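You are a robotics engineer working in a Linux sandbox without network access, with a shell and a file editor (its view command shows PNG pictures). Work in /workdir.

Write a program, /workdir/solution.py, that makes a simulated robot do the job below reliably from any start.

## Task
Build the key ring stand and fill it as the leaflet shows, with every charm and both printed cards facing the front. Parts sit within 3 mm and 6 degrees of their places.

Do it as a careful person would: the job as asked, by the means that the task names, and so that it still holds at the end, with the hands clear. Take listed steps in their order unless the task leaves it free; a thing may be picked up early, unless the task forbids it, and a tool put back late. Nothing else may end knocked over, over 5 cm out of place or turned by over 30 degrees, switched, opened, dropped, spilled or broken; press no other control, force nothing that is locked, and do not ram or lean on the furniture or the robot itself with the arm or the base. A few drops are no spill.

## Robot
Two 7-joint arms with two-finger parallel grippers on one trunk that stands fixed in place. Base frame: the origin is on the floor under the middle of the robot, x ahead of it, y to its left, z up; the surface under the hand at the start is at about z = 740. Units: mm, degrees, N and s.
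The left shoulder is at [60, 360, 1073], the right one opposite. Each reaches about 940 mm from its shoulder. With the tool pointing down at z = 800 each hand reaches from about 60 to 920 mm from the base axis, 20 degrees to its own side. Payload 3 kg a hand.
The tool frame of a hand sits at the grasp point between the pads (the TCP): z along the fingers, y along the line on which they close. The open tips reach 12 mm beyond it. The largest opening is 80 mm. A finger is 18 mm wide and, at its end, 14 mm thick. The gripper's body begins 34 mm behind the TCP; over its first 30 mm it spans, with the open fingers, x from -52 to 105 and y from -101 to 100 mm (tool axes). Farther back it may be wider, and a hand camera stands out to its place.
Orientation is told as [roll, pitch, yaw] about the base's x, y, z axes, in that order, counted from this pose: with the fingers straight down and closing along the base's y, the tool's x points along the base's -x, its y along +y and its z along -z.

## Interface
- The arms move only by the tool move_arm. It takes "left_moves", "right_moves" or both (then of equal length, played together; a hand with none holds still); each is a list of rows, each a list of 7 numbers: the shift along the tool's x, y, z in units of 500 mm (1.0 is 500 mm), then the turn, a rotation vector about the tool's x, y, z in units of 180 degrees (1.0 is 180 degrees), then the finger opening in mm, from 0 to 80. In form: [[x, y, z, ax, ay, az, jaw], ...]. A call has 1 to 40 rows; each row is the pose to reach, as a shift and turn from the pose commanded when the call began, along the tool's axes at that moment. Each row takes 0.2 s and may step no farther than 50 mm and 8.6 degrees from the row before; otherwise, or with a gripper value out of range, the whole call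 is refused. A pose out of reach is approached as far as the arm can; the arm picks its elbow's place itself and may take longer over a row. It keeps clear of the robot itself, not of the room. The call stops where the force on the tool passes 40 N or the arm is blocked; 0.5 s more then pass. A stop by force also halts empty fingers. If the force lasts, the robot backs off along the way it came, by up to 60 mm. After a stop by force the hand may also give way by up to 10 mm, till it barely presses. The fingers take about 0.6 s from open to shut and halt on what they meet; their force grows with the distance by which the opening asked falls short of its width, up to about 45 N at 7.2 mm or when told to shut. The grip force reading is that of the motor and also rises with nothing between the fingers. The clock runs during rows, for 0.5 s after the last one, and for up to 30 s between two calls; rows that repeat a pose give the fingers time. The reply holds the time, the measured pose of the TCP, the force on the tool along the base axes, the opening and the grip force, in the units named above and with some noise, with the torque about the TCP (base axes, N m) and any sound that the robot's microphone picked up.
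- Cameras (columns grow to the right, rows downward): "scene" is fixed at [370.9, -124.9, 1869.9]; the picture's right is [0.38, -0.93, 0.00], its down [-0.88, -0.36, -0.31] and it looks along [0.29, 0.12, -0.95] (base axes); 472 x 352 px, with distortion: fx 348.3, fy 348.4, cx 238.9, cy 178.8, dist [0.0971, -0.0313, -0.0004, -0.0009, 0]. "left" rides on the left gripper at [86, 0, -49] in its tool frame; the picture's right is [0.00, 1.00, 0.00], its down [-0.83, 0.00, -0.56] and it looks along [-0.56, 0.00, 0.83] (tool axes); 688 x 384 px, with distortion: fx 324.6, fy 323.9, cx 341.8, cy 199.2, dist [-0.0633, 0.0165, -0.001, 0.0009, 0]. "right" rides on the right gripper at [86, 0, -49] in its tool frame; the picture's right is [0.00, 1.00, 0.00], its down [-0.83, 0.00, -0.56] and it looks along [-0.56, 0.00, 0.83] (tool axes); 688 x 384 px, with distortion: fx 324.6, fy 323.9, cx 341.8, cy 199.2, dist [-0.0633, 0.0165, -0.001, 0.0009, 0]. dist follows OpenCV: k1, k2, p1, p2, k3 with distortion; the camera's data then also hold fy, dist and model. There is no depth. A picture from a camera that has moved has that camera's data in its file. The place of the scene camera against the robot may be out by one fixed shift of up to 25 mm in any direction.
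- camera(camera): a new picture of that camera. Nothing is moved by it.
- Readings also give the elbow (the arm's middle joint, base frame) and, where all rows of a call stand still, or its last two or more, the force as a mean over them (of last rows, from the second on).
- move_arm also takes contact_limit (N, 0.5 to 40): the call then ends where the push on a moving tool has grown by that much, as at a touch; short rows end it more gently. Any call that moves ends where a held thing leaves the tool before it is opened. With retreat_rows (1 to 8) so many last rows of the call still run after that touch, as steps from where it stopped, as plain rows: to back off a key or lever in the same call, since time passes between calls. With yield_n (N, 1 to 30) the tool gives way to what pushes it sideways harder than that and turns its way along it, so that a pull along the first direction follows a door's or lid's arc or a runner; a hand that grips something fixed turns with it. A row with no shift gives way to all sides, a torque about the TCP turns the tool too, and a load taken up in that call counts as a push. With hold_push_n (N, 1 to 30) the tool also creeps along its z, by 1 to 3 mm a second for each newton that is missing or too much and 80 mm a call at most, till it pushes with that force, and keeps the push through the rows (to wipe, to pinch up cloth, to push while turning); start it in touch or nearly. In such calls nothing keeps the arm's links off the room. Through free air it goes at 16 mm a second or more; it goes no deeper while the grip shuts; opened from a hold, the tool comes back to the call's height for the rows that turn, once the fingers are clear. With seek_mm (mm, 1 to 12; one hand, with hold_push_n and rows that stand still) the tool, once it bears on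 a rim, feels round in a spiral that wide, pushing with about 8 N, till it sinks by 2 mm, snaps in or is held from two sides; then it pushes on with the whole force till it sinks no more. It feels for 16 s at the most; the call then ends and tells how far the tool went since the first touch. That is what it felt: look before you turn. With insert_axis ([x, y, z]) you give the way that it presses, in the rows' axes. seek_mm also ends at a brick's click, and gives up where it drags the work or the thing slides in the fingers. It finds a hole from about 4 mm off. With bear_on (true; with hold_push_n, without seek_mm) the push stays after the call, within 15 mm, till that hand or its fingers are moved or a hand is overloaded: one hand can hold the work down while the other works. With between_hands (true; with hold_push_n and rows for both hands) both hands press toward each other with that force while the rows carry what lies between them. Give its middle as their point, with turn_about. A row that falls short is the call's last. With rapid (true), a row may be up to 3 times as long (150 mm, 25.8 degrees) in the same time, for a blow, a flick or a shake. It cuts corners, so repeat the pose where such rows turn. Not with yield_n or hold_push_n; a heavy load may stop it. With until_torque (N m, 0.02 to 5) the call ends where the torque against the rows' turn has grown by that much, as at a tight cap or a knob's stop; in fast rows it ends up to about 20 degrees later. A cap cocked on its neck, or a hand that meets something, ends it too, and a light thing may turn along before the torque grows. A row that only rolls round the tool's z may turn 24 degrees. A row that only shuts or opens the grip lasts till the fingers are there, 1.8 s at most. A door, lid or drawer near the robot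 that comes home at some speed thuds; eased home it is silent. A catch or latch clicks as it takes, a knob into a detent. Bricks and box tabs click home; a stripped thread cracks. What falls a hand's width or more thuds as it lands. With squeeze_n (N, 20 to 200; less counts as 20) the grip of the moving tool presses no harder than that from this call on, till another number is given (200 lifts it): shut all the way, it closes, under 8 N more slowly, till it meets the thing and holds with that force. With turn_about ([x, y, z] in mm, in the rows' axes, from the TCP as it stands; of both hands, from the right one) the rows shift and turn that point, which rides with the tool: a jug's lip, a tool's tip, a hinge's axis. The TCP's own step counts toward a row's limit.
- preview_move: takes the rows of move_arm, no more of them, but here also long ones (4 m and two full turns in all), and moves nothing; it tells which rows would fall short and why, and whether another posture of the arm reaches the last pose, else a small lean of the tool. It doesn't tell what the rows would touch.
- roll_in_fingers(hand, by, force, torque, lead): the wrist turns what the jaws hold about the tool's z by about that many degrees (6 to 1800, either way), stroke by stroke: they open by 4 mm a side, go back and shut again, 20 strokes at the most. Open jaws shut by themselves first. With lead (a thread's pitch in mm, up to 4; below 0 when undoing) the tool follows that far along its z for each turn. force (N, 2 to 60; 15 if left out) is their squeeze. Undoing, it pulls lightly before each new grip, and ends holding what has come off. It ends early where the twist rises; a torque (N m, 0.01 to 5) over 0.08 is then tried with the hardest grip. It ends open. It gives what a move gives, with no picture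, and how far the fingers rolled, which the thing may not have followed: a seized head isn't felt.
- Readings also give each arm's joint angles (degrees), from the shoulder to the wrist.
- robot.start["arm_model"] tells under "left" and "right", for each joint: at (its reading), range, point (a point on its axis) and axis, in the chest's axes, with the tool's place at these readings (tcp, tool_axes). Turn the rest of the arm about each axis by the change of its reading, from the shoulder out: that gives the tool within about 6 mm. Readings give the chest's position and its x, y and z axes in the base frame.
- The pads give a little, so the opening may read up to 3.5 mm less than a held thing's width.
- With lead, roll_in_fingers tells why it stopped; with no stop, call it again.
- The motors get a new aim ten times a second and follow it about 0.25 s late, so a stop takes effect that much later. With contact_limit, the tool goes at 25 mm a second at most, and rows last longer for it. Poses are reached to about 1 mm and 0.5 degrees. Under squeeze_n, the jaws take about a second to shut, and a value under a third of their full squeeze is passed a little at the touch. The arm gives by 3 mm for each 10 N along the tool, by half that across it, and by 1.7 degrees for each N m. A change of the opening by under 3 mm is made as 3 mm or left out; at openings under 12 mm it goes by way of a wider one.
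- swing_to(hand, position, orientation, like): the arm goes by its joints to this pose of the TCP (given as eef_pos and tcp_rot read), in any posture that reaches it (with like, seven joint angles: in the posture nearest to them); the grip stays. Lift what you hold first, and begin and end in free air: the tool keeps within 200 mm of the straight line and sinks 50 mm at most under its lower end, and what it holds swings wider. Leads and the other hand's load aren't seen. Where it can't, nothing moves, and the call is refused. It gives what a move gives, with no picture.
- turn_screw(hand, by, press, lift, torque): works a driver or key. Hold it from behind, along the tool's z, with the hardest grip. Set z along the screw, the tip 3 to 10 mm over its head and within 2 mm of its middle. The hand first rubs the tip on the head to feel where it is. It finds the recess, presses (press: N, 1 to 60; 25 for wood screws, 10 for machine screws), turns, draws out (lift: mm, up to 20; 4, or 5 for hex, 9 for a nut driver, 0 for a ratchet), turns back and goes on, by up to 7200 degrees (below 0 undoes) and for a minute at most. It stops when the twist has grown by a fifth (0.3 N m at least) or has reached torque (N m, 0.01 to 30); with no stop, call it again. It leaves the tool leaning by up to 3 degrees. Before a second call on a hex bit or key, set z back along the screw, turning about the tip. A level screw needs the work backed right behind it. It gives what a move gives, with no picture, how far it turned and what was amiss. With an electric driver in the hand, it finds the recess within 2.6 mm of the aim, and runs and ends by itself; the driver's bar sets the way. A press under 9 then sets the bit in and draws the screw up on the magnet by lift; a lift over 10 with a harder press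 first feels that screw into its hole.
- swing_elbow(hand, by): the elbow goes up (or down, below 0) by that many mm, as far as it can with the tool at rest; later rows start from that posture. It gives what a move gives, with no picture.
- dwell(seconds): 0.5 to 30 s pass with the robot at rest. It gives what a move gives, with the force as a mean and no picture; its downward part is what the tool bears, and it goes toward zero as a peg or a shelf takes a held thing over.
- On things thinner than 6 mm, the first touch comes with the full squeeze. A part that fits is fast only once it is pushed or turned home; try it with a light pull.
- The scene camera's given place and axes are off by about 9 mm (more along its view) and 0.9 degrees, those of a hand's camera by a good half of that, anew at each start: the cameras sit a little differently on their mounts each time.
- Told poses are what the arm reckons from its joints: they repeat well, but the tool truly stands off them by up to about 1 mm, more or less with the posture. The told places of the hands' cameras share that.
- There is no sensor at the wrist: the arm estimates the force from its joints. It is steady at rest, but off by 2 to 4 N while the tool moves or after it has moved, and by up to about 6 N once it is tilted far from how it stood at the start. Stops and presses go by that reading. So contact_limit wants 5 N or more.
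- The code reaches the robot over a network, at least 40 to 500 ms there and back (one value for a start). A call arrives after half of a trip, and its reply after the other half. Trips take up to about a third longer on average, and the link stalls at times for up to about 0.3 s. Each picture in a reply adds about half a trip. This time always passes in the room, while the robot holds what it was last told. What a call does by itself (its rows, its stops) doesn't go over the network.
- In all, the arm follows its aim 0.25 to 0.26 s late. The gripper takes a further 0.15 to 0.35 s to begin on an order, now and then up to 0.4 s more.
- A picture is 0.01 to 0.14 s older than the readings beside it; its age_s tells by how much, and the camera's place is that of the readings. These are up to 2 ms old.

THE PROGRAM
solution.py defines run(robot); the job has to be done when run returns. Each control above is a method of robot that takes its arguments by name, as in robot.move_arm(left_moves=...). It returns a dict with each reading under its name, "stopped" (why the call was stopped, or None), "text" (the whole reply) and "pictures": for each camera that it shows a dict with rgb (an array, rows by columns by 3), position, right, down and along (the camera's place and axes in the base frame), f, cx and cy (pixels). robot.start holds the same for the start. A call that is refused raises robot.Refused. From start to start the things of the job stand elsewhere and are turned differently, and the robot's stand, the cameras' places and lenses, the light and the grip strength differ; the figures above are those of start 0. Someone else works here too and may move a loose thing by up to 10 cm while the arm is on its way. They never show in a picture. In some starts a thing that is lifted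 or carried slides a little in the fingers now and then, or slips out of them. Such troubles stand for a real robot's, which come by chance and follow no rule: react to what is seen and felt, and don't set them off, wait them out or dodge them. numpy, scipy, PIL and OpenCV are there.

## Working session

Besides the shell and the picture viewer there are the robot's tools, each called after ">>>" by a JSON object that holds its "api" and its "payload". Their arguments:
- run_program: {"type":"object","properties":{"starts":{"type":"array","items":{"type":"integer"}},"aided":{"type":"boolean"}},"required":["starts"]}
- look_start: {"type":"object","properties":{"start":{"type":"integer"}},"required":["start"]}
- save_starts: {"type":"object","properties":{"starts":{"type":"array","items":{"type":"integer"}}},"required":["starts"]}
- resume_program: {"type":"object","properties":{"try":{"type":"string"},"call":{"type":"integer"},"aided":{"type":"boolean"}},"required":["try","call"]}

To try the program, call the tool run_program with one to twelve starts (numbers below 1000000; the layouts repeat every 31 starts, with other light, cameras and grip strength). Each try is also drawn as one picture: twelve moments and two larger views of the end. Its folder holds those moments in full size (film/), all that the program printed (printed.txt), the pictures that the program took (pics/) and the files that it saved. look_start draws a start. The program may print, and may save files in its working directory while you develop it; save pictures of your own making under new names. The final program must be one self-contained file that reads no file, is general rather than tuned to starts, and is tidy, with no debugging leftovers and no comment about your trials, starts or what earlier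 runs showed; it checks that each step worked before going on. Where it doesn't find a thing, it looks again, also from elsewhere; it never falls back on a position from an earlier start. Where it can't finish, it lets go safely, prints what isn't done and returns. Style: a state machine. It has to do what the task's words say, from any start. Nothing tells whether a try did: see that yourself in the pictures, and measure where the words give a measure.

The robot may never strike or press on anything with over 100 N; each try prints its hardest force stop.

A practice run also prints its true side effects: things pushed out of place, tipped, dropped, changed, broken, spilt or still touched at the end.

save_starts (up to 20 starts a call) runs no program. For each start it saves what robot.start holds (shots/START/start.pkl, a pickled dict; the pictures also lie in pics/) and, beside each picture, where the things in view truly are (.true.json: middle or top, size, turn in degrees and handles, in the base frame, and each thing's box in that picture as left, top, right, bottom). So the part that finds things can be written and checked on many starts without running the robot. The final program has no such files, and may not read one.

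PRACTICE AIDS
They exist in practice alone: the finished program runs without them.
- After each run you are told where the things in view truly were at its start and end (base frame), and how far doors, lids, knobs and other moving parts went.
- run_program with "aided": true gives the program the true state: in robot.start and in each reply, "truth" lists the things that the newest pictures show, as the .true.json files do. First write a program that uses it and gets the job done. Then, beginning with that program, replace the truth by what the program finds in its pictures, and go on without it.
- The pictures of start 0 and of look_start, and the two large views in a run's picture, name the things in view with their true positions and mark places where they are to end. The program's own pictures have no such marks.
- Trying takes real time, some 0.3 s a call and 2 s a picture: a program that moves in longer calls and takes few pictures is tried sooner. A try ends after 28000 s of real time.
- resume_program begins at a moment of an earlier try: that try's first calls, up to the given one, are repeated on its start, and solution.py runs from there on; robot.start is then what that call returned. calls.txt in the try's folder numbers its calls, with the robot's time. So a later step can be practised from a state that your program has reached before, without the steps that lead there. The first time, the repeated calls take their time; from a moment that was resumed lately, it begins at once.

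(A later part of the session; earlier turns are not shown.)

```bash
cd /workdir && cat src/j_job.py
```

```text
# --------------------------------------------------------------------------- the state machine

LOOSE = [3, 3, 0.7, 0.15, 0.15, 1.0]             # doubts: mm along and degrees about x, y, z
FIXED = [4, 0.01, 0.01, 0.01, 0.01, 0.3]
ON_AN_EDGE = [2, 3, 1, 0.5, 2, 1]
IN_SEAT = [0.8, 0.8, 0.5, 0.3, 0.5, 0.3]
ASKEW = [1.5, 1.5, 3, 2, 2, 1]
IN_FINGERS = [0.6, 0.3, 0.6, 0.15, 0.3, 0.15]
SLID = [4, 0.3, 4, 0.15, 3, 0.15]
CAMERA = [4, 4, 8, 0.5, 0.5, 0.5]
WELL_SEEN, IN_PLACE, SEATED = 0.65, 0.78, 0.55   # share of the edges that a good fit meets: afar, near by, in the stand
MOST_STEPS, MOST_SETBACKS, MOST_FAILURES, MOST_DRAGS, MOST_PUSHES = 800, 15, 30, 12, 24
SEARCH_SPOTS = np.array(list(itertools.product((600.0, 780.0), np.arange(-400, 401, 160.0))))
ALOFT = 1050.0                                   # over this height a hand is clear of everything
EMPTY = 0.25                                     # opening of shut fingers that hold nothing


class State(Enum):
    SURVEY = "survey"
    CHOOSE = "choose"
    TAKE = "take"
    DRAG = "drag"
    HOIST = "hoist"
    SET_IN = "set_in"
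    CHECK = "check"
    RETREAT = "retreat"
    SEARCH = "search"
    RECOVER = "recover"
    PUSH = "push"
    PICK_UP = "pick_up"
    EXAMINE = "examine"
    REGRIP = "regrip"
    HAND_OVER = "hand_over"
    SET_DOWN = "set_down"
    INSPECT = "inspect"
    FINISH = "finish"


def lean_of(part):
    return CARD_LEAN if part.shape is KEY_RING else 0


def resting_height(part):
    return BOARD_Z - min(low[2] for low, _ in part.shape.bulk)


def levelled(part, place=None):
    """The pose of a part that stands flat on the board at this place, or at its own."""
    place = part.pose if place is None else place
    return pose(*place[:2, 3], resting_height(part), yaw=heading(place))


class Job:
    """Each state is a method that does one step and names the next state."""

    def __init__(self, robot):
        self.arms = self.left, self.right = Arm(robot, "left"), Arm(robot, "right")
        self.refusal = robot.Refused
        self.parts, self.seats = [], []
        self.missing, self.failed, self.rack_shifts = [], [], []
        self.base_aside = False
        self.base = self.holder = self.rack = self.board = self.table = None
        self.site = self.plan = self.relay = self.just_found = None
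        self.setbacks = self.drags = self.pushes = self.tries_to_leave = 0

    def run(self):
        state, steps = State.SURVEY, itertools.count()
        while state is not None:
            try:
                state = getattr(self, state.value)() if next(steps) != MOST_STEPS else State.FINISH
            except (Trouble, self.refusal) as trouble:
                state = self.after_trouble(state, trouble)
        undone = [seat.label for seat in self.seats or leaflet(None) if seat.part is None]
        print("not done: " + ", ".join(undone) if undone else "the stand is built and filled")

    def after_trouble(self, state, trouble):
        """A held part gets a second try and is then put back; an empty hand draws back and plans anew."""
        print(f"{state.value}: {trouble}")
        self.setbacks += 1
        plan = self.plan
        if state is State.FINISH:
            self.tries_to_leave += 1
            return State.FINISH if self.tries_to_leave < 3 else None
        if state is State.SURVEY:
            return State.SURVEY if self.setbacks < 4 else State.FINISH
        if state in (State.CHOOSE, State.INSPECT) or self.setbacks > MOST_SETBACKS:
            return State.FINISH
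        if state in (State.CHECK, State.RECOVER):
            return state
        if not plan.part.held:
            self.failed.append(plan.key)
            plan.part.misses += state is State.PICK_UP
            return State.CHOOSE if state is State.RETREAT else State.RETREAT
        if plan.arm.gap < EMPTY:
            return State.RECOVER
        plan.attempts += 1
        if state in (State.PICK_UP, State.EXAMINE, State.REGRIP, State.HAND_OVER, State.SET_DOWN):
            return State.REGRIP if plan.attempts < 3 else State.SET_DOWN
        if plan.attempts == 1 and plan.part.shape in CARDS:
            return State.EXAMINE
        if plan.attempts == 2:
            self.failed.append(plan.key)
            plan.seat = plan.part.origin
        return State.SET_IN if plan.attempts < 5 else State.SET_DOWN

    # ---- getting about

    def travel(self, arm, goal, jaw=None):
        """Brings the arm to the goal, with the other one out of its way."""
        holding = self.held_by(arm) is not None
        self.park(self.other(arm))
        if arm.jams > 1 or (not holding and (abs(arm.joints[2]) > 33 or lies_low(arm.aim) or lies_low(goal))):
            self.park(arm)
        if not holding and lies_low(goal) and not arm.swing(raised(goal, OVER_LOW)):
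            raise Trouble("the hand cannot get down so low")
        arm.move(*plan_route(arm, self.parts, goal, arm.gap if holding else max(arm.gap, jaw or 0)), jaw=jaw)

    def rise(self, arm):
        """Brings the arm up into free air; from an awkward posture it goes by the joints."""
        if arm.aim[2, 3] > ALOFT:
            return
        low = lies_low(arm.aim)
        if low and arm.jams < 2:
            arm.move((raised(arm.aim, OVER_LOW), CAREFUL))
        if not ((low or arm.jams > 1) and arm.swing(arm.rest)):
            arm.move(*plan_route(arm, self.parts, tool(640, 240 * arm.sign, ALOFT + 10), arm.gap))

    def park(self, arm):
        """Going by the joints also undoes the elbow's creeping sideways as the wrist turns to and fro."""
        if distance_between(arm.aim, arm.rest) > 20:
            self.rise(arm)
            if not arm.swing(arm.rest):
                arm.move((arm.rest, FAST))

    def other(self, arm):
        return self.right if arm is self.left else self.left

    def held_by(self, arm):
        return next((part for part in self.parts if part.carrier is arm.grasp), None)

    def family(self, part):
        return [other for other in self.parts if other.rides_on(part)]

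    # ---- measuring

    def add(self, *arguments, **named):
        self.parts.append(Part(*arguments, **named))
        return self.parts[-1]

    def measure(self, picture, root):
        """Fits a loose thing and what stands on it anew; tells whether it is still about where it was."""
        before = root.local
        if root.shape is RAIL and tilt(before) > 4:
            doubt = ON_AN_EDGE
        else:
            doubt, root.local = LOOSE, levelled(root)
        fit([picture], self.parts, {root: doubt})
        self.just_found = None
        if support([picture], self.parts, self.family(root), play=1.0) >= IN_PLACE - 0.15 * root.refound:
            root.refound = 0
            return True
        root.local = before
        self.missing = [part for part in self.loose() if part.shape is root.shape]
        return False

    def loose(self):
        """The things on the board that are still needed."""
        return [part for part in self.parts
                if part.carrier is None and not part.fallen and (part.shape in (BASE, RAIL) or len(self.family(part)) > 1)]

    def refit(self, picture, part, near, far):
        """Fits a part that has some play, near where it was and farther off; returns how good either fit is.

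        The second one is kept only if it is plainly the better.
        """
        before, qualities, places = part.local, [], []
        seen = self.family(part) if part.shape is None else [part]
        for doubt, search in ((near, False), (far, True)):
            part.local = before
            fit([picture], self.parts, {part: doubt}, search=search)
            qualities.append(support([picture], self.parts, seen))
            places.append(part.local)
        part.local = places[qualities[1] > qualities[0] + 0.15]
        return qualities

    def seen_pose(self, picture, part):
        """Where one picture shows a part that stands in a seat, and how well."""
        nominal = part.local
        quality = max(self.refit(picture, part, IN_SEAT, ASKEW))
        seen, part.local = part.pose, nominal
        return seen, quality

    def locate(self, pictures, part, region, last_known=False):
        """Searches the region for a missing thing, perhaps at its last place first; tells whether it was found."""
        others = [other.pose for other in self.parts if other.shape is part.shape and other not in self.missing]
        before = part.local

        def free(place):
            return not any((np.abs((inv(other) @ place)[:2, 3]) < (20, 200)).all() for other in others)

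        def trials():
            if last_known:
                yield levelled(part), IN_PLACE
            for guess in candidates(pictures, PATTERNS[part.shape], region, 5):
                yield guess, WELL_SEEN

        for guess, enough in trials():
            if free(guess) and settle(pictures, self.parts, part, guess) >= enough and free(part.pose):
                self.missing.remove(part)
                return True
        part.local = before
        return False

    # ---- states

    def survey(self):
        """Looks over the table, calibrates both cameras on the kit, and finds every part."""
        pictures = {arm: [] for arm in self.arms}
        shift = (0, 35, -35)[self.setbacks % 3]
        for x, aside, z, yaw in ((540, 270, 1040, 0), (690, 175, 1010, 50), (690, 175, 1010, -20),
                                 (690, 175, 1010, -90), (690, 175, 1010, -160)):
            paths = {}
            for arm in self.arms:
                goal, arm.jaw = tool(x + shift, aside * arm.sign - 25, z - shift / 2, yaw=yaw * arm.sign), 14
                paths[arm] = arm.path((goal, FAST)) + [goal]
            drive(paths)
            for arm in self.arms:
                pictures[arm].append(arm.look())
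        self.parts = []
        self.base = self.add("base", BASE, np.eye(4))
        for guess in candidates(sum(pictures.values(), []), PATTERNS[BASE], KIT_AREA, 5):
            for arm in self.arms:
                self.base.local, arm.mount = guess, arm.told_mount
                fit(pictures[arm], self.parts, {self.base: [4, 4, 0.3, 0.05, 0.05, 1.5]}, CAMERA)
            if settle(pictures[self.right], self.parts, self.base, self.base.local) >= WELL_SEEN:
                break
        else:
            raise Trouble("the base is not to be seen")
        self.find_kit(pictures)
        for arm in self.arms:
            roots = {part: LOOSE for part in self.parts if part.shape in (BASE, HOLDER, RACK)}
            for root in roots:
                root.local = levelled(root)
            if overhang(self.board, [self.base.pose])[0] > 16:
                roots[self.base] = ASKEW
            fit(pictures[arm], self.parts, roots, CAMERA, search=False)
        self.tell_colours(pictures[self.left])
        self.table = self.add("table", TABLE, RACK_TO_TABLE @ pose(*self.rack.pose[:3, 3]))
        fit(pictures[self.left], self.parts, {self.table: FIXED, self.board: LOOSE})
        self.left.wall = self.table.pose[1, 3]
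        self.site = building_site(self.base, self.board, self.parts, self.left)
        self.seats = leaflet(self.base)
        return State.CHOOSE

    def find_kit(self, pictures):
        holder = self.holder = self.add("parts holder", HOLDER, np.eye(4))
        for y in (90, 20):
            self.add("side", SIDE, pose(0, y), holder)
        self.add("post", POST, pose(0, -60, yaw=90), holder)
        self.rack = self.add("card rack", RACK, np.eye(4))
        cards = [("sign", SIGN, 0), ("price card", PRICE_CARD, 0)] + 12 * [("key ring", KEY_RING, CARD_LEAN)]
        for (name, shape, lean), (x, y, _) in zip(cards, RACK_SLOTS):
            self.add(name, shape, pose(x, y, 2), self.rack, lean)
        self.missing = [holder, self.rack, *(self.add("rail", RAIL, np.eye(4)) for _ in STEPS)]
        for part in list(self.missing):
            order = self.arms if part is self.rack else self.arms[::-1]
            if not any(self.locate(pictures[arm], part, KIT_AREA) for arm in order):
                raise Trouble(f"the {part.name} is not to be seen")
        self.board = self.add("board", BOARD, levelled(self.rack) @ RACK_TO_BOARD)

    def tell_colours(self, pictures):
        """Names each key ring after the colour of its card; there are three of each."""
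        rings = [part for part in self.parts if part.shape is KEY_RING]
        colours = [face_colour(pictures, self.parts, ring) for ring in rings]
        if any(colour is None for colour in colours):
            raise Trouble("not every key ring is to be seen")
        names = [name for name in CARD_COLOURS for _ in STEPS]
        misfit = np.linalg.norm(np.array(colours)[:, None] - [CARD_COLOURS[name] for name in names], axis=2)
        for ring, index in zip(rings, linear_sum_assignment(misfit ** 2)[1]):
            ring.name = names[index]

    def due(self):
        """The empty seats that wait for no other."""
        return [seat for seat in self.seats
                if seat.part is None and all(earlier.part or earlier.put_off for earlier in seat.after)]

    def choose(self):
        """Picks the next errand; a card that cannot be had for now is put off."""
        due = self.due()
        if not due:
            return State.INSPECT
        if self.base_is_caught():
            due = [min(due, key=lambda seat: seat.pose[0, 3] if seat.wants == "side" else np.inf)]
        self.plan = next(filter(None, self.plans(due)), None)
        if self.plan is None:
            seat = next((seat for seat in due if not seat.put_off), due[0])
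            if seat.put_off or seat.wants in ("side", "post", "rail"):
                raise Trouble(f"no way to put in the {seat.label}")
            print(f"the {seat.label} has to wait")
            seat.put_off = True
            return State.CHOOSE
        if not self.plan.part.fallen:
            return State.TAKE
        if self.plan.part is not self.just_found:
            return State.RECOVER
        return State.PUSH if isinstance(self.plan, Push) else State.PICK_UP

    def plans(self, due):
        """Plans for the next errand, the most direct kind first; None where there is none of a kind."""
        def best(options):
            return best_plan(self.parts, options, self.failed)

        def rescues(parts):
            for part in parts:
                yield best(transfers(self.arms, [part], [seat for seat in due if seat.wants == part.name]))
                yield best(pick_ups(self.arms, self.parts, part))
                yield part.shape in CARDS and best(scoops(self.arms, self.parts, part))

        offered = {seat: self.offered_for(seat) for seat in due}
        tidy = {seat: [part for part in parts if not part.fallen] for seat, parts in offered.items()}
        fallen = [part for part in self.parts if part.fallen and any(part in parts for parts in offered.values())]
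        cards = [part for part in fallen if part.shape in CARDS]
        yield len(self.family(self.base)) == 2 and self.plan_for_base(4, 10)
< truncated lines 324-520 >
...us) @ pose(yaw=-angle) @ pressing
                             for angle in range(0, 361, 45)] + [pressing]})
        if height() <= seat.depth - 3.8:
            for push in (2.5, 6) if not seat.drop else (-seat.drop,):
                arm.move((raised(aim, -push), CREEP))
                if height() < 2:
                    break
            may_have_slid = self.plan.attempts or self.plan.part.shape in CARDS
            if height() < seat.drop + 2.5 or (may_have_slid and height() < seat.depth / 2):
                arm.move((raised(aim, height() - 0.3), SLOW))
                return True
        arm.move((raised(aim, seat.depth + HOVER), SLOW))
        return False

    def check(self):
        """Makes sure from a picture that the part sits in its seat; for a card only one from the front will do."""
        arm, part, seat = self.plan.arm, self.plan.part, self.plan.seat
        if seat is part.origin and part.root is not self.base:
            return State.CHOOSE
        at_a_glance = part.shape not in CARDS and self.astray(arm.look(), [part]) == []
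        if not at_a_glance and self.astray(self.front_view(arm, part.middle[2]), [part]):
            return State.RECOVER
        self.tick_off(seat, part)
        return State.CHOOSE

    def tick_off(self, seat, part):
        if seat in self.due():
            seat.part = part
            print(f"{seat.label} is in")

    def front_view(self, arm, height):
        """A picture of the stand from the front that shows what is at this height."""
        self.travel(arm, arm.within_reach(levelled(self.base) @ tool(-170, 0, max(230, height - DECK_Z + 130), pitch=-25)))
        return arm.look()

    def astray(self, picture, parts):
        """Those parts of the stand that the picture does not show in their seats."""
        self.measure(picture, self.base)
        sights = [(part, *self.seen_pose(picture, part)) for part in parts]
        return [part for part, seen, quality in sights if quality < SEATED
                or distance_between(seen, part.pose) > 3.5 or angle_between(seen, part.pose) > 5]

    def retreat(self):
        """Takes an empty hand back from whatever it met; a part that was not between the fingers is looked for."""
        missed = self.plan.arm.jaw == 0 and not self.plan.drag
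        self.let_go(self.plan)
        return State.RECOVER if missed else State.CHOOSE

    def search(self):
        """Looks for things that are no longer where they were, first near those places, then all over."""
        pictures, sought = [], list(self.missing)
        holding = self.plan.arm if self.held_by(self.plan.arm) else None
        for attempt, (back, aside, yaw) in enumerate(((50, 0, 0), (0, 60, -90), (120, 120, -45), (120, -120, 0))):
            seen_from = []
            for x, y in sorted((part.pose[:2, 3] for part in self.missing), key=lambda place: place[1]):
                if all(abs(y - other) > 150 for other in seen_from):
                    seen_from.append(y)
                    arm = holding or (self.left if y > -100 else self.right)
                    view = tool(x - back, y + aside * arm.sign, 1080 if holding else 1030, yaw=yaw * arm.sign)
                    self.travel(arm, arm.within_reach(view))
                    pictures.append(self.look_holding(arm))
            for part in list(self.missing):
                near = np.clip(part.pose[:2, 3] + [[-130], [130]], *KIT_AREA)
                self.locate(pictures, part, near if attempt < 2 else KIT_AREA, last_known=True)
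            if not self.missing:
                self.just_found = None
                for part in sought:
                    part.refound += 1
                return State.SET_IN if holding else State.CHOOSE
        raise Trouble(f"the {self.missing[0].name} is not to be found")

    def recover(self):
        """Looks for a fallen part: where it was last, where it came from and was to go, and then all over."""
        part = self.plan.part
        seats = [seat for seat in (part.origin, self.plan.seat) if seat and seat.host]
        expected = [seat.pose @ tipped(lean_of(part)) for seat in seats] + [part.pose]
        last, origin = part.middle[:2], part.origin.pose[:2, 3]
        back = np.clip(origin - last, -40, 40) if part.held else 0
        part.put(part.pose, None, fallen=True)
        others, seen_from = [other for other in self.parts if other is not part], []
        for spot in (last + back, origin, *(place[:2, 3] for place in expected), *SEARCH_SPOTS):
            if all(np.linalg.norm(spot - other) > 70 for other in seen_from):
                seen_from.append(spot)
                if self.find_near(spot, part, others, expected):
                    break
        else:
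            print(f"the {part.name} is not to be found")
            self.parts = others
            return State.CHOOSE
        self.just_found = part
        if isinstance(self.plan, Push) and np.linalg.norm(part.middle[:2] - last) > 0.7 * self.plan.length:
            self.failed.append(self.plan.key)
        for seat, place in zip(seats, expected):
            if part.shape.coincide(place, part.pose, 4) and (part.shape not in CARDS or angle_between(place, part.pose) < 30):
                part.put(seat.local, seat.host.part, lean_of(part))
                self.tick_off(seat, part)
        return State.CHOOSE

    def find_near(self, spot, part, others, expected):
        """Looks at a spot from four sides; tells whether the fallen part lies there."""
        arm, size, pictures = self.left if spot[1] > -100 else self.right, np.ptp(part.shape.points, axis=0).max(), []
        part.local = pose(z=-ENDLESS)
        for yaw in (65, -20, -105, -190):
            view = arm.within_reach(tool(*spot, 940 if size < 150 else 1000, yaw=yaw * arm.sign))
            while view[2, 3] < ALOFT and room(obstacles(others), [view], 14)[0] < 20:
                view = arm.within_reach(raised(view, 15))
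            self.travel(arm, view, jaw=14)
            pictures.append(arm.look())
        self.measure_around(pictures, others)
        reach = 100 + size / 2
        region = np.array([[*(spot - reach), TABLE_Z - 12], [*(spot + reach), 1000]])
        found = find_fallen(pictures, self.parts, part, region, expected) >= WELL_SEEN
        if found and part.shape in CARDS:
            face_forward(part, sum(lettering(picture, self.parts, part) for picture in pictures))
        return found

    def measure_around(self, pictures, parts):
        """Fits anew what the pictures show of the loose things; one that has been knocked away is sought."""
        roots = [part for part in parts if part.carrier is None]
        for root in roots:
            if root.shape in PATTERNS and not root.fallen and 0 < support(pictures, parts, [root], 1.0, 400) < WELL_SEEN:
                self.missing = [root]
                self.locate(pictures, root, np.clip(root.pose[:2, 3] + [[-130], [130]], *KIT_AREA), last_known=True)
            elif root.shape in (BASE, HOLDER, RACK):
                root.local = levelled(root)
        fit(pictures, parts, {root: FIXED if root is self.table else LOOSE for root in roots}, search=False)

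    def push(self):
        """Feels for the floor behind a card, and slides the card along with the finger tips."""
        plan, self.just_found = self.plan, None
        arm, start, end = plan.arm, plan.sweep[0], plan.sweep[-1]
        self.pushes, plan.part.misses = self.pushes + 1, 0
        self.travel(arm, raised(start, 30), jaw=plan.opening)
        arm.look()
        arm.move((raised(start, 5), SLOW), (raised(start, -3.5), CREEP))
        felt = arm.pose[2, 3] - start[2, 3]
        skim = 0.6 if start[2, 3] > RACK_TOP - 4 else -0.3     # tips that rub on the rack would take it along
        height, back = felt + skim if felt > -2.3 else 0.0, pose(*(6 * unit((start - end)[:3, 3])))
        arm.move((raised(start, height), CREEP), (raised(end, height), SLOW))
        plan.part.local = back @ end @ inv(start) @ plan.part.local
        arm.move((back @ raised(end, 4), SLOW), (back @ raised(end, 30), CAREFUL))
        return State.RECOVER

    def pick_up(self):
        """Takes a fallen part as it lies."""
        plan, self.just_found = self.plan, None
        target = plan.taking
        self.travel(plan.arm, backed_off(plan.entry, 45 if lies_low(target) else 30), jaw=plan.opening)
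        plan.arm.look()
        self.close_on(plan, target)
        self.book(plan, target)
        plan.arm.move((raised(target, SEAT_DEPTH + HOVER), SLOW))
        return State.EXAMINE if plan.part.shape in CARDS else State.REGRIP

    def examine(self):
        """Shows both faces of a held card to the other camera, to tell its place in the fingers and its front."""
        arm, part = self.plan.arm, self.plan.part
        looker, shown = self.other(arm), MEETING @ tool(y=60 * arm.sign, roll=-50 * arm.sign)
        view = tool(pitch=-30, yaw=90 * arm.sign)
        view[:3, 3] = apply(shown, np.array([0, 0, 30])) - apply(view @ looker.mount, np.array([0, 0, 190]))
        self.park(looker)
        self.rise(arm)
        counts, places, colours = 0, [], []
        for spin in (0, 180):
            if not (arm.swing(shown @ pose(yaw=spin)) and (spin or looker.swing(view))):
                raise Trouble(f"the {part.name} cannot be shown to the other hand")
            picture = self.look_holding(looker, arm)
            find_in_fingers(picture, self.parts, part, 96)
            if support([picture], self.parts, [part], play=1.0) < WELL_SEEN:
                raise Trouble(f"the {part.name} is not to be made out in the fingers")
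            counts = counts + lettering(picture, self.parts, part)
            places.append(to_vector(arm.grasp.local))
            colours.append(face_colour([picture], self.parts, part))
        arm.grasp.local = from_vector(np.mean(places, axis=0))
        face_forward(part, counts)
        if part.shape is KEY_RING and all(colour is not None for colour in colours):
            self.sort_out(part, np.mean(colours, axis=0))
        self.plan.examined = True
        looker.move((backed_off(view, 60), FAST))
        return State.REGRIP

    def sort_out(self, ring, colour):
        """What was picked up may be a neighbour that the fallen key ring knocked out; the two then swap names."""
        misfit = {name: np.linalg.norm(colour - usual) for name, usual in CARD_COLOURS.items()}
        name = min(misfit, key=misfit.get)
        alike = [part for part in self.family(self.rack) if part.name == name]
        if alike and misfit[name] < misfit[ring.name] / 2.5:
            other = min(alike, key=lambda part: distance_between(part.pose, ring.origin.pose))
            ring.name, other.name = name, ring.name
            ring.origin, other.origin = self.place_of(other), ring.origin
            other.put(other.pose, None, fallen=True)

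    def regrip(self):
        """Goes on to the seat if the grip allows that; otherwise the other hand is to take the part over."""
        plan, part = self.plan, self.plan.part
        plan = self.plan = replace(plan, grip=Grip(inv(part.pose) @ plan.arm.pose, plan.grip.width, 0))
        due = [seat for seat in self.due() if seat.wants == part.name] or [part.origin]
        for seats in (due, halfway(due)):
            setting = best_plan(self.parts, settings(plan, seats), self.failed)
            if setting:
                self.plan = replace(setting, attempts=plan.attempts, examined=plan.examined)
                self.book(self.plan, plan.arm.pose)
                self.park(self.other(plan.arm))
                if plan.arm.aim[2, 3] > ALOFT:
                    seated = setting.seat.pose @ setting.grip.pose
                    plan.arm.swing(plan.arm.within_reach(raised(seated, MEETING[2, 3] - seated[2, 3])))
                return State.SET_IN
        self.relay = plan_hand_over(plan, self.arms, self.parts, due + halfway(due), self.failed)
        if self.relay is None or len(self.failed) > MOST_FAILURES:
            raise Trouble(f"no way to grip the {part.name} anew")
        return State.HAND_OVER

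    def hand_over(self):
        """Both hands meet in free air, and the empty one takes the part from the other."""
        giving, taking = self.plan, self.relay
        self.failed.append(taking.key)
        self.park(taking.arm)
        self.rise(giving.arm)
        for place in meetings(giving, taking):
            aside = pose(y=STAND_OFF * giving.arm.sign) @ place @ giving.hold
            if giving.arm.swing(aside) and taking.arm.swing(place @ backed_off(taking.hold, STAND_OFF)):
                break
        else:
            raise Trouble(f"the hands cannot meet at the {giving.part.name}")
        giving.arm.move((place @ giving.hold, CAREFUL))
        try:
            taking.arm.move((backed_off(taking.taking, 30), CAREFUL), jaw=taking.opening)
            self.look_holding(taking.arm, giving.arm)
            target = taking.taking
            self.close_on(taking, target)
            self.book(replace(taking, attempts=giving.attempts), target)
        finally:
            self.let_go(taking if self.plan is giving else giving, STAND_OFF)
        return State.REGRIP

    def inspect(self):
        """Looks the finished stand over from the front; a card that is not in its seat after all is sought again."""
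        doubted = [seat.part for seat in self.seats]
        for height in (DECK_Z, DECK_Z + 200):
            doubted = self.astray(self.front_view(self.left, height), doubted)
        for seat in self.seats:
            if seat.part in doubted and seat.part.shape in CARDS and self.setbacks < MOST_SETBACKS:
                self.plan, seat.part = replace(self.plan, part=seat.part, seat=seat), None
                self.setbacks += 4
                return State.RECOVER
        for part in doubted:
            print(f"a {part.name} may not be fully home")
        return State.FINISH

    def set_down(self):
        """Lays a part that is held in a way that leads nowhere on a free spot, to take it anew from there."""
        arm, part = self.plan.arm, self.plan.part
        hold, solids = inv(arm.pose) @ part.pose, obstacles(self.parts, arm)
        height = 4 + max(apply(hold, part.shape.points)[:, 2].max(), 12)
        spots = [self.board.pose @ tool(x, y, height, yaw=yaw)
                 for x in range(-110, 111, 20) for y in range(-380, 381, 40) for yaw in (0, 90)]
        spots = [spot for spot in spots if arm.margin(spot) > 10]
        spot = spots[room(solids, [raised(spot, 15) for spot in spots], 80, [(hold, part.shape.bulk)]).argmax()]
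        self.rise(arm)
        self.travel(arm, raised(spot, HOVER))
        arm.move((spot, CREEP))
        part.put(part.pose, None, fallen=True)
        self.let_go(self.plan)
        return State.RECOVER

    def finish(self):
        if self.plan and self.plan.part.held:
            self.set_down()
        for arm in self.arms:
            self.park(arm)


def run(robot):
    Job(robot).run()
```

```bash
cd /workdir && cat src/g_plans.py
```

```text
# ------------------------------------------------------------------------------------ planning

CARD_LEAN = 3.2                # key rings tip forward in their slots under the weight of the charm
HOVER = 16.0                   # height over the rim of a seat from which it is looked at
BITES = (7.0, 11.0)            # how far the finger tips may reach onto a fallen part
GRAZE = 1.2                    # how much nearer than usual they may come to what it lies on
STEEPEST = 44                  # slant at which a card can still be pinched
KEPT, JUT = 9.0, 24.0          # how far the middle of a pushed card stays on the table, and how far the card juts out
LONGEST_PUSH = 130.0
PUSH_LEANS = [(0, 0), (12, 0), (24, 0), (36, 0), (-20, 0), *itertools.product((0, 24), (-10, -20, 10))]    # ahead and aside
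FLOORS = (TABLE_Z, BOARD_Z, RACK_TOP - 13, RACK_TOP - 5, RACK_TOP, DECK_Z)
MEETING = pose(620, 0, 1110)   # where one hand takes a part from the other
STAND_OFF = 90.0               # how far from there each hand waits
OVER_LOW = 70.0                # height over a nearly level grip at which the hand turns
STAND_AT = np.array([660.0, 0.0])
RACK_TO_BOARD = pose(7.4, -300, BOARD_Z - RACK_TOP)
RACK_TO_TABLE = pose(-196.6, 310, TABLE_Z - RACK_TOP)


@dataclass(eq=False)
class Seat:
    """A place in the stand: the name of the part that belongs there, and what it sits on."""
    label: str
    wants: str
    local: np.ndarray
    host: "Seat" = None
    depth: float = SEAT_DEPTH
    drop: float = 0.0          # the last stretch, where the hand has no room and the part slides down alone
    by_way_of: "Seat" = None   # where the part can be set down to be gripped anew
    after: tuple = ()          # the seats that are to be filled first
    part: Part = None
    put_off: bool = False

    @property
    def pose(self):
        return self.local if self.host is None else self.host.part.pose @ self.local


def halfway(seats):
    """The free places by way of which a part can get into these seats."""
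    return [seat.by_way_of for seat in seats if seat.by_way_of and seat.by_way_of.part is None]


def leaflet(base):
    """The seats in the leaflet's order.

    The hand needs the room over the rows behind the one that it fills, and the sign leaves the inner
    back slots open from the side only; the outer slots of the middle row serve to change the grip.
    """
    def chained(first, seats):
        for earlier, later in itertools.pairwise([first, *((seat,) for seat in seats)]):
            later[0].after = earlier
        return seats

    floor = Seat("base", "base", None, part=base)
    uprights = (*(Seat(f"{name} side", "side", pose(0, y), floor) for name, y in (("right", -85), ("left", 85))),
                Seat("post", "post", pose(82, 0, -2), floor, depth=SEAT_DEPTH + 2))
    rails = [Seat(f"rail {row + 1}", "rail", pose(x, 0, top + 24), floor, depth=9) for row, (x, top) in enumerate(STEPS)]
    sign, price = Seat("sign", "sign", pose(z=176), uprights[2]), Seat("price card", "price card", pose(-88), floor, drop=6)
    rings = []
    for inner, outer in (("red", "white"), ("blue", "yellow")):
        half = [Seat(f"{colour} key ring in row {row + 1}", colour, pose(0, COLUMNS[colour]), rails[row])
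                for row, colour in ((0, outer), (0, inner), (1, inner), (2, inner), (2, outer), (1, outer))]
        for seat in half[2:5]:
            seat.by_way_of = half[5]
        rings += chained((price,), half)
    return [*uprights, *chained(uprights, [*rails, sign, price]), *sorted(rings, key=lambda seat: seat.host is not rails[0])]


@dataclass(eq=False)
class Grip:
    """A pose of the tool in a part's frame, the width of what it closes on, and how awkward it is."""
    pose: np.ndarray
    width: float
    cost: float


@dataclass
class Handling:
    """How a kind of part is held: as it is set in, and by which boxes, across which axes, when it has fallen."""
    shape: Shape
    thickness: float
    openings: tuple            # the usual one first
    poses: list                # of the tool, each with its cost
    holds: list
    turns: tuple = (0,)        # turns about z that leave it the same
    circles: tuple = (1.0, 1.7, 2.5)     # radii in which it is led round on a rim that it has met
    knob_grips: tuple = ()
    end_grips: tuple = ()      # for dragging only

    @cached_property
    def grips(self):
        return [Grip(place, self.thickness, cost) for place, cost in self.poses]

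    @cached_property
    def free_grips(self):
        """All the grips on its holds that keep the hand clear of the rest of it."""
        itself, grips = Solids([(np.eye(4), self.shape.bulk)]), list(self.knob_grips)
        for corners, axis in self.holds:
            width, found = np.ptp(corners[:, axis]), list(grips_round(corners, axis))
            clear = np.min([room(itself, [backed_off(place, by) for place, _ in found], width + 3) for by in (0, 20)], 0)
            grips += [Grip(place, width, 4 * (1 - share) + np.linalg.norm(place[:3, 3] - self.shape.middle) / 60)
                      for (place, share), clearance in zip(found, clear) if clearance > 1.4]
        return grips


def grips_round(corners, axis):
    """Poses of the tool that close across one axis of a box, each with the share of the pads that lies on it."""
    half, closing = np.ptp(corners, axis=0) / 2, np.eye(3)[axis]
    pads = grid_probes(0, np.linspace(-8, 8, 7), [0], np.linspace(-6.5, 11.5, 10))[:, :3]
    for angle in range(0, 360, 15):
        frame = frame_of(corners.mean(0), closing, np.roll(closing, 1)) @ pose(pitch=angle)
        x, z = frame[:3, 0], frame[:3, 2]
        span = np.abs(x) @ half
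        for aside, bite in itertools.product(np.linspace(-span, span, 2 * int(span / 10) + 3)[1:-1], BITES):
            entry = np.max(-(half + np.sign(z) * aside * x) / (np.abs(z) + 1e-9))
            place = frame @ pose(aside, 0, entry + bite - 12)
            share = (np.abs(apply(place, pads) - corners.mean(0)) < half).all(1).mean()
            if share > 0.25:
                yield from ((place @ pose(yaw=turn), share) for turn in (0, 180))


def edge_grips(offsets, z):
    """Grips from above across a part's x, at these distances from its middle, the camera either way."""
    return [(tool(0, way * offset, z, yaw=yaw), cost + (0.3 if way * yaw > 0 else 0))
            for offset, cost in offsets for way in ((1, -1) if offset else (1,)) for yaw in (-90, 90)]


def leaning_grips(*variants):
    """Grips across a part's x with the wrist toward either end of it and the camera on top."""
    return [(tool(0, way * offset, z, pitch=lean, yaw=way * 90), cost)
            for offset, z, lean, cost in variants for way in (1, -1)]


HANDLING = {handling.shape: handling for handling in (
    Handling(SIDE, 9, (24,), [(tool(-2, 0, 40, pitch=-lean) @ pose(yaw=turn), abs(lean) / 10 + turn / 180)
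                              for lean in (0, 10, 20, 30, -10) for turn in (0, 180)],
             [*((corners, 1) for corners in SIDE.boxes[:4]), (box((24, 68), 4.5, (44, 70)), 0),
              (box((-26, -8), 4.5, (-SEAT_DEPTH, 42)), 2), (box((-74, -56), 4.5, (0, 14)), 2)]),
    Handling(POST, 16, (30,), [(tool(0, -25, 168, pitch=lean, yaw=90), abs(lean) / 10) for lean in (0, -10, -20, -30, 10)],
             [(POST.boxes[0], 0), (POST.boxes[0], 1), (POST.boxes[1], 0), (POST.boxes[1], 2)],
             turns=(0, 180), circles=(3.0, 4.5, 6.0)),
    Handling(RAIL, 26, (38, 31), [(grip, cost + extra) for z, extra in ((-6, 0), (1, 2)) for grip, cost
                                  in edge_grips([(0, 0), (30, 0.5), (55, 1), (80, 1.5), (104, 2), (112, 4)], z)],
             [(RAIL.boxes[0], 0), (RAIL.boxes[0], 2)], turns=(0, 180),
             end_grips=[Grip(place, 26, cost) for place, cost in leaning_grips((116, -8, 70, 3))]),
    Handling(SIGN, 2, (14,), edge_grips([(0, 0), (20, 0.5), (40, 1)], 42)
             + leaning_grips((20, 40, 15, 1.5), (10, 40, 32, 2.5)), [(SIGN.boxes[0], 0)]),
    Handling(PRICE_CARD, 2, (14,), edge_grips([(0, 0), (15, 1)], 29)
             + leaning_grips((15, 27, 15, 1.5), (18, 25, 30, 2.5)), [(PRICE_CARD.boxes[0], 0)]),
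    Handling(KEY_RING, 2, (14,), edge_grips([(0, 0), (11, 0.5)], 52.5) + leaning_grips((27, 39, 70, 2)),
             [(KEY_RING.boxes[0], 0)],
             knob_grips=[Grip(pose(-15, 0, 15, roll=angle) @ pose(z=aside, pitch=90), 22, 2 + abs(angle) / 90 + abs(aside) / 4)
                         for angle in range(-180, 180, 10) for aside in (0, -5.5, 5.5)]))}


@dataclass
class Plan:
    """One errand: an arm takes a part by a grip, then sets it in a seat or drags its carrier along."""
    arm: Arm
    part: Part
    grip: Grip
    opening: float
    turn: float = 0.0
    seat: Seat = None
    drag: list = None
    sweep: tuple = ()          # the poses by which the hand stands up a card that it has pinched at a slant
    attempts: int = 0
    examined: bool = False

    @property
    def handling(self):
        return HANDLING[self.part.shape]

    @property
    def hold(self):
        """The pose of the tool in the part's frame as it is before the turn."""
        return pose(yaw=self.turn) @ self.grip.pose

    @property
    def taking(self):
        return self.sweep[-1] if self.sweep else self.part.upright @ self.hold

    @property
    def entry(self):
        return self.sweep[0] if self.sweep else self.taking

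    @property
    def key(self):
        return self.arm, self.part, self.grip, self.turn

    def stations(self):
        """The poses that the hand has to reach with open and with shut fingers."""
        opened, shut = [], []
        if not self.part.held:
            opened += [backed_off(self.entry, by) for by in (GRAZE if self.sweep else 0, 15, 30)]
            shut += [*self.sweep[2::2], raised(self.taking, SEAT_DEPTH + HOVER)]
        if self.seat:
            seated = raised(self.seat.pose @ self.grip.pose, self.seat.drop)
            opened += [seated, backed_off(seated, 15)]
            shut += [raised(seated, self.seat.depth + HOVER)]
        return opened, shut


class Push(Plan):
    """An errand without a grip: the finger tips slide a card along, by the poses of the sweep."""

    @property
    def length(self):
        return distance_between(self.sweep[0], self.sweep[-1])

    @property
    def key(self):
        return self.part, self.turn, self.opening

    def stations(self):
        return [raised(self.sweep[0], by) for by in (15, 30)], [raised(place, 3) for place in self.sweep]


def lies_low(target):
    """Whether the tool is so nearly level that the wrist has to roll over."""
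    return bool(target[2, 2] > -0.3 or (target[2, 2] > -0.75 and target[0, 2] > 0.3))


def backed_off(target, by):
    return target @ pose(z=-by)


def obstacles(parts, *without):
    return Solids([(part.pose, part.shape.bulk) for part in parts if not any(part.rides_on(other) for other in without)])


def room(solids, targets, gap, load=()):
    """The clearance of the hand, and of the (pose in the hand, boxes) of its load, at each pose."""
    bodies = [(np.eye(4), hand_boxes(gap)), *load]
    hands = Solids([(target @ local, boxes) for target in targets for local, boxes in bodies])
    return hands.clearances(solids).reshape(len(targets), -1).min(1)


def merit(clearance, margin, cost):
    """How good a plan is; minus infinity where it cannot be done."""
    if clearance < 1.5 or margin < 3:
        return -np.inf
    return min(clearance, 6) + min(margin, 18) / 4 - cost


def best_plan(parts, options, failed):
    """The best of the (plan, cost) options that can be done, or None; those that have failed come last."""
    best, best_merit, solids = None, -np.inf, cache(lambda part: obstacles(parts, part))
    for plan, cost in options:
        opened, shut = plan.stations()
        margin = min(plan.arm.margin(target) for target in opened + shut)
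        cost += np.linalg.norm(opened[0][:2, 3] - plan.arm.shoulder[:2]) / 1000
        cost += 5 * failed.count(plan.key) if failed.count(plan.key) < 3 else np.inf
        if merit(np.inf, margin, cost) > best_merit:
            clearance = min(*room(solids(plan.part), opened, plan.opening), *room(solids(plan.part), shut, plan.grip.width))
            if plan.part.fallen and tilt(opened[0] @ DOWNWARD) > 20 and merit(clearance, margin, cost) > best_merit:
                cost += plan.arm.strain(raised(opened[-1], OVER_LOW), opened[0])
            if merit(clearance, margin, cost) > best_merit:
                best, best_merit = plan, merit(clearance, margin, cost)
    return best


def transfers(arms, offered, seats):
    """The options for bringing one of the offered parts into one of the seats by a usual grip."""
    for part in offered:
        handling = HANDLING[part.shape]
        for arm, seat, (rank, opening), turn, grip in itertools.product(
                arms, seats, enumerate(handling.openings), handling.turns, handling.grips):
            yield Plan(arm, part, grip, opening, turn, seat), grip.cost + 5 * rank


def pick_ups(arms, parts, part):
    """The options for taking a fallen part by any grip at all."""
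    solids = obstacles(parts, part)
    for grip in HANDLING[part.shape].free_grips:
        taking = part.pose @ grip.pose
        if taking[2, 2] < 0.3 and room(solids, [taking], grip.width + 5)[0] > 1.5:
            for arm, (spare, cost) in itertools.product(arms, ((12, 0), (6, 1))):
                yield Plan(arm, part, grip, grip.width + spare), grip.cost + cost + tilt(taking @ DOWNWARD) / 45


def scoops(arms, parts, card):
    """The options for a card that lies too flat: its edge is pinched at a slant, and it swings into line as that rises."""
    corners, solids = card.shape.boxes[0], obstacles(parts, card)
    half, up = np.ptp(corners, axis=0) / 2, np.sign(card.pose[2, 0]) * np.eye(3)[0]
    for outward in (*np.eye(3)[1:], *-np.eye(3)[1:]):
        edge = frame_of(corners.mean(0) + outward * half - up, up, -outward)
        length, span = 2 * np.abs(outward) @ half, np.abs(edge[:3, 0]) @ half - 8
        lying = card.pose @ edge
        askew = np.degrees(np.arcsin(lying[2, 0]))
        for slant, aside, twist, turn in itertools.product(
                (20, 30, 38, STEEPEST), np.linspace(-span, span, 7), np.array([0, -18, 18]) - askew, (0, 180)):
            def gap(lifted, bite):
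                angle = np.radians(slant - lifted)
                return bite * np.tan(angle) + 2 / np.cos(angle)

            def hand(lifted, bite):
                return (lying @ pose(z=length, roll=lifted) @ pose(aside, 0, -length, roll=slant - lifted)
                        @ pose(0, gap(lifted, bite) / 2, pitch=twist) @ pose(z=bite - 12, yaw=turn))

            bite = next((bite for bite in (7, 5.5, 4, 3, 2) if hand(0, bite)[2, 2] < -0.4
                         and room(solids, [backed_off(hand(0, bite), GRAZE)], gap(0, bite) + 10)[0] > 1.5), None)
            if bite:
                sweep = tuple(hand(lifted, bite) for lifted in np.linspace(0, slant, slant // 8 + 2))
                grip = Grip(edge @ pose(aside, 1, pitch=twist) @ pose(z=bite - 12, yaw=turn), 2, 0)
                cost = 16 / bite + (slant / 30) ** 2 + abs(aside) / span + abs(twist) / 12 + length / 60
                yield from ((Plan(arm, card, grip, gap(0, bite) + 10, sweep=sweep), cost) for arm in arms)


def slides(card, solids, rack, edge):
    """Direction, length and cost of the ways by which a card gets to the table's front edge, or to a free lane there.

    On the rack it keeps to its trough and stops as it tips over the end; from on top, it then leans there.
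    """
    (front, right, low), (back, left, high) = Solids([(raised(card.pose, 1.5), card.shape.bulk)]).bounds()
    to_go = min(Solids([(card.pose, card.shape.bulk)]).centre[:, 0].min() - KEPT, front + JUT) - edge
    lane = box((edge, back), (right - 6, left + 6), (low, high))
    x, y, z = apply(inv(rack.pose), card.middle)
    on_rack = abs(x) < RACK_ROWS[-1] and abs(y) < RACK_END and z > -13
    for angle in heading(rack.pose) + np.array([-90, 90]) if on_rack else (0, -20, 20, -45, 45, -70, 70, -90, 90):
        way = -pose(yaw=angle)[:3, 0]
        tipping = RACK_END + 5 - y * np.sign(way[1]) if on_rack else ENDLESS
        lengths = np.arange(0, min(max(to_go, 1) / max(-way[0], 0.01), 600), 2.0)
        shifts, rests = [pose(*(length * way)) for length in lengths], to_go + lengths * way[0]
        slid = Solids([(raised(shift @ card.pose, 1.5), card.shape.bulk) for shift in shifts])
        clearances = slid.clearances(solids).reshape(len(shifts), -1).min(1)
        free = np.logical_and.accumulate(clearances > min(clearances[0], 0) - 2)
        leads_on = (rests < 3) | (Solids([(shift, [lane]) for shift in shifts]).clearances(solids) > 0)
        if on_rack:
            leads_on = (lengths > tipping) & (leads_on | (z > -3))
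        costs = np.where(free & leads_on, rests / 40 + lengths / 200 + (rests >= 3), np.inf)
        if costs.argmin() > 1:
            length = lengths[costs.argmin()]
            length -= 20 * (length > 45 and rests[costs.argmin()] < 3)      # the last stretch is measured anew
            square = np.abs(way @ card.pose[:3, 1:3]).max() > 0.97           # one that lies askew soon slips off
            yield angle, min(length, tipping, LONGEST_PUSH if square else LONGEST_PUSH / 2), costs.min()


def pushes(arms, parts, card, rack, edge):
    """The options for pushing a card with the finger tips, which should meet it on both sides of its middle."""
    itself, behind = Solids([(card.pose, card.shape.bulk)]), np.arange(90, 0, -1.5)
    rim, (low, high) = apply(card.pose, card.shape.points), np.array(itself.bounds())[:, 2]
    for (angle, length, cost), floor, (yaw, gap), (lean, slant) in itertools.product(
            slides(card, obstacles(parts, card), rack, edge), [floor for floor in FLOORS if low - 6 < floor < high - 1],
            ((0, 16), (180, 16), (0, 0), (180, 0), (90, 0), (-90, 0)), PUSH_LEANS):
        way, across = -pose(yaw=angle)[:3, 0], pose(yaw=angle)[:3, 1]
        hand, fingers = pose(yaw=angle) @ pose(roll=slant * np.sign(angle or 1), pitch=-lean) @ tool(yaw=yaw), hand_boxes(gap)[:6]
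        hand = pose(*(card.middle - 12 * hand[:3, 2])[:2], floor - Solids([(hand, fingers)]).bounds()[0][2]) @ hand
        near = [arm for arm in arms if arm.margin(hand) > 0]
        rear, tips = rim[(rim - card.middle) @ way < 0], Solids([(raised(pose(*(-100 * way)) @ hand, 0.6), fingers)])
        for aside in (0, -4, 4, -8, 8) if near else ():
            met = (rear[tips.hide(rear - aside * across, card.middle - ENDLESS * way)] - card.middle) @ across
            straddle = min(met.max(initial=0), -met.min(initial=0))
            if straddle > 2:
                start = pose(*(aside * across)) @ hand
                coming = Solids([(pose(*(-by * way)) @ raised(start, up), fingers) for by in behind for up in (1, 12)])
                touch = behind[(coming.clearances(itself).reshape(len(behind), -1).min(1) < 0).argmax()]
                sweep = [pose(*((by - touch) * way)) @ start for by in np.linspace(-7, length, 10)]
                effort = cost + 20 / straddle + max(floor - low, 0) / 4 + np.hypot(lean, 2 * slant) / 15
                yield from ((Push(arm, card, Grip(np.eye(4), gap, 0), gap, angle, sweep=sweep), effort) for arm in near)


def settings(plan, seats):
    """The options for setting a held part in by the grip that it is held with, if that is like a usual one."""
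    held = inv(plan.part.pose) @ plan.arm.pose
    for seat, turn in itertools.product(seats, plan.handling.turns):
        grip = Grip(pose(yaw=-turn) @ held, plan.grip.width, 0)
        unlike = min(angle_between(grip.pose, usual.pose) for usual in plan.handling.grips)
        if unlike < 32:
            yield Plan(plan.arm, plan.part, grip, plan.handling.openings[0], turn, seat), unlike / 10


def leaves_room(hold, opening, other):
    """The clearance between a hand that comes or goes at this pose and the other plan's hand."""
    others = Solids([(other.hold, hand_boxes(gap)) for gap in (other.grip.width, other.opening)])
    return room(others, [backed_off(hold, by) for by in (0, 25, 50)], opening).min()


def plan_hand_over(giving, arms, parts, seats, failed):
    """The other hand's grip on a held part: one to set it in with, or else one that leaves room for that."""
    def apart(plan):
        return min(leaves_room(plan.hold, plan.opening, giving), leaves_room(giving.hold, giving.opening, plan))

    part, taker = giving.part, next(arm for arm in arms if arm is not giving.arm)
    options = [(plan, cost + 40 / apart(plan)) for plan, cost in transfers([taker], [part], seats) if apart(plan) > 6]
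    direct = best_plan(parts, options, failed)
    final = direct or best_plan(parts, transfers(arms, [part], seats), failed)
    if direct or not final:
        return direct
    best, best_merit = None, -np.inf
    for grip in giving.handling.free_grips:
        plan = Plan(taker, part, grip, grip.width + 12)
        cost = grip.cost + 5 * failed.count(plan.key)
        if 14 - cost > best_merit and apart(plan) > 4:
            value = min(apart(plan), 18) / 3 + np.clip(leaves_room(plan.hold, plan.opening, final), 0, 16) / 2 - cost
            best, best_merit = (plan, value) if value > best_merit else (best, best_merit)
    return best


def meetings(giving, taking):
    """Poses of a part in which both hands can hold it, each from its own side; the easiest first."""
    left, right = sorted((giving, taking), key=lambda plan: -plan.arm.sign)
    wrists, middle = [backed_off(plan.hold, WRIST_BEHIND)[:3, 3] for plan in (left, right)], (left.hold + right.hold)[:3, 3] / 2
    between = frame_of(middle, wrists[0] - wrists[1], (wrists[0] + wrists[1]) / 2 - middle + [1e-3, 2e-3, 3e-3])
    found = []
    for pitch, yaw in itertools.product(range(-180, 180, 20), (0, -20, 20)):
        place = MEETING @ pose(yaw=yaw) @ pose(pitch=pitch) @ inv(between)
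        hands = [(plan.arm, place @ backed_off(plan.hold, by)) for plan in (left, right) for by in (0, STAND_OFF)]
        if all(arm.margin(hand) > 10 and hand[0, 2] > -0.3 and hand[2, 2] < 0.3 for arm, hand in hands):
            found.append((sum(hand[2, 2] - hand[0, 2] for arm, hand in hands) + abs(yaw) / 40, place, hands))
    for _, place, hands in sorted(found, key=lambda entry: entry[0]):
        postures = [arm.posture(hand) for arm, hand in hands]
        if all(posture is not None and posture[5] > 20 for posture in postures):
            yield place


def plan_drag(arms, parts, handles, ways):
    """The grip on one of the handles with which their carrier gets farthest along one of the ways."""
    best, best_merit = None, -np.inf
    for part, way in itertools.product(handles, ways):
        handling, carrier = HANDLING[part.shape], part.root
        opening = handling.openings[0]
        standing, passed = obstacles(parts, part), obstacles(parts, carrier)
        for arm, grip in itertools.product(arms, [*handling.grips, *handling.end_grips]):
            taking = part.upright @ grip.pose
            targets = [place @ inv(carrier.pose) @ taking for place in way]
            able = np.array([arm.margin(target) for target in targets]) > 5
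            able &= np.abs(np.diff([arm.wrist_angle(target) for target in [taking, *targets]])) < 90
            count = np.cumprod(able).sum()
            if count and arm.margin(taking) > 5:
                count = np.cumprod(room(passed, targets[:count], opening) > 5).sum()
                value = merit(room(standing, [taking], opening)[0], arm.margin(backed_off(taking, 30)), grip.cost)
                value -= len(way) - count + 10 * (count < len(way))
                if count and value > best_merit:
                    best, best_merit = Plan(arm, part, grip, opening, drag=way[:count]), value
    return best


def level_way(*stations):
    """Level poses a short step apart through stations of (x, y, yaw)."""
    way = []
    for start, end in itertools.pairwise(np.array(stations, float)):
        count = int(np.ceil(max(np.linalg.norm(end[:2] - start[:2]) / 10, abs(end[2] - start[2]) / 4)))
        way += [pose(x, y, DECK_Z, yaw=yaw) for x, y, yaw in np.linspace(start, end, count + 1)[1:]]
    return way


def crowding(base, parts, places, wanted):
    """For each place of the base, how badly it falls short of the wanted distance from other things."""
    others = Solids([(part.pose, part.shape.bulk) for part in parts
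                     if not part.rides_on(base) and part.shape not in GROUND])
    return np.maximum(wanted - Solids([(place, BASE.boxes) for place in places]).clearances(others), 0) ** 2


def overhang(board, places):
    """For each place of the base, how far its feet come too near the front or back edge of the board."""
    feet = np.array([apply(inv(board.pose) @ place, BASE_FEET)[:, 0] for place in places])
    return np.maximum(np.abs(feet).max(1) + 10 - BOARD.boxes[0][1, 0], 0)


def building_site(base, board, parts, arm):
    """A free spot for the base, facing the robot, where the arm that brings the key rings reaches all of it."""
    spots = np.array(list(itertools.product(STAND_AT[0] + np.arange(0, 90, 5.0), np.arange(-110, 40, 5.0))))
    places = [pose(x, y, DECK_Z) for x, y in spots]
    farthest = tool(0, COLUMNS["white"] - 11, 140, yaw=-90)
    shortfall = np.maximum([15 - arm.margin(place @ farthest) for place in places], 0)
    cost = crowding(base, parts, places, 22) / 3 + np.linalg.norm((spots - STAND_AT) * [1.5, 1], axis=1)
    return spots[(cost + 5 * shortfall + 3 * overhang(board, places)).argmin()]


def ways_to_site(base, board, parts, site):
    """The clearest way there: slide to a spot, turn on it, slide on; either way round if that is close."""
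    def trouble(places):
        return crowding(base, parts, places, 10) + overhang(board, places) ** 2

    start, yaw = base.pose[:2, 3], heading(base.pose)
    spots = [start, site, *itertools.product(np.arange(680, 800, 10.0), np.arange(-110, 50, 8.0))]
    options = []
    for first in [yaw] + ([yaw - 360 * np.sign(yaw)] if abs(yaw) > 150 else []):
        turns = [pose(z=DECK_Z, yaw=angle) for angle in np.linspace(first, 0, 16)]
        turning = trouble([pose(*spot) @ turn for spot in spots for turn in turns])
        detours = [np.linalg.norm(spot - start) + np.linalg.norm(spot - site) for spot in np.array(spots)]
        promising = np.argsort(turning.reshape(len(spots), -1).sum(1) + detours)[:8]
        ways = [level_way((*start, first), (*spots[k], first), (*spots[k], 0), (*site, 0)) for k in promising]
        options.append(min(ways, key=lambda way: trouble(way).sum() + 5 * len(way)))
    return options


def way_past(base, holder, board, parts):
    """The way of the base to a spot in front of the holder, as far as it is clear."""
    (front, _, _), (_, left, _) = Solids([(holder.pose, HOLDER.boxes)]).bounds()
    x, y = base.pose[:2, 3]
    lane = min(x, max(front - 105, board.pose[0, 3] - 82))
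    yaw = -3 if lane > front - 111 else 0          # keeps the leading corner off the holder
    way = level_way((x, y, heading(base.pose)), (lane, min(y, left + 140), yaw), (lane, min(y, left + 15), yaw))
    shortfall = np.sqrt(crowding(base, parts, [base.pose, *way], 2))
    return way[:np.cumprod(shortfall[1:] <= shortfall[0] + 1).sum()]


def plan_route(arm, parts, goal, gap):
    """Legs that take the hand and its load to the goal over everything, no higher than need be."""
    held = [part for part in parts if part.rides_on(arm)]
    load = [(inv(arm.pose) @ part.pose, part.shape.bulk) for part in held]
    solids, start = obstacles(parts, arm), arm.aim
    ends = room(solids, [start, goal], gap, load)
    best, best_slack = None, -np.inf
    for rise in (None, 0, 20, 40, 65, 90, 120, 150, 185, 220, 260):
        corners = [] if rise is None else [
            arm.within_reach(raised(end, max(start[2, 3], goal[2, 3]) + rise - end[2, 3])) for end in (start, goal)]
        samples = [target for a, b in itertools.pairwise([start, *corners, goal]) for target in arm.between(a, b, 12)]
        gone = np.array([[np.linalg.norm((target - end)[:3, 3]) for end in (start, goal)] for target in samples])
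        needed = np.minimum((ends - 1.5 + 0.2 * np.maximum(gone - 20, 0)).min(1), 20)
        slack = (room(solids, samples, gap, load) - needed).min()
        if slack > best_slack + 0.5 or slack >= 0:
            best, best_slack = corners, slack
        if slack >= 0:
            break
    corners = [corner for corner in best if min(np.linalg.norm(corner - end) for end in (start, goal)) > 0.5]
    return [(corner, FAST) for corner in corners] + [(goal, FAST)]
```

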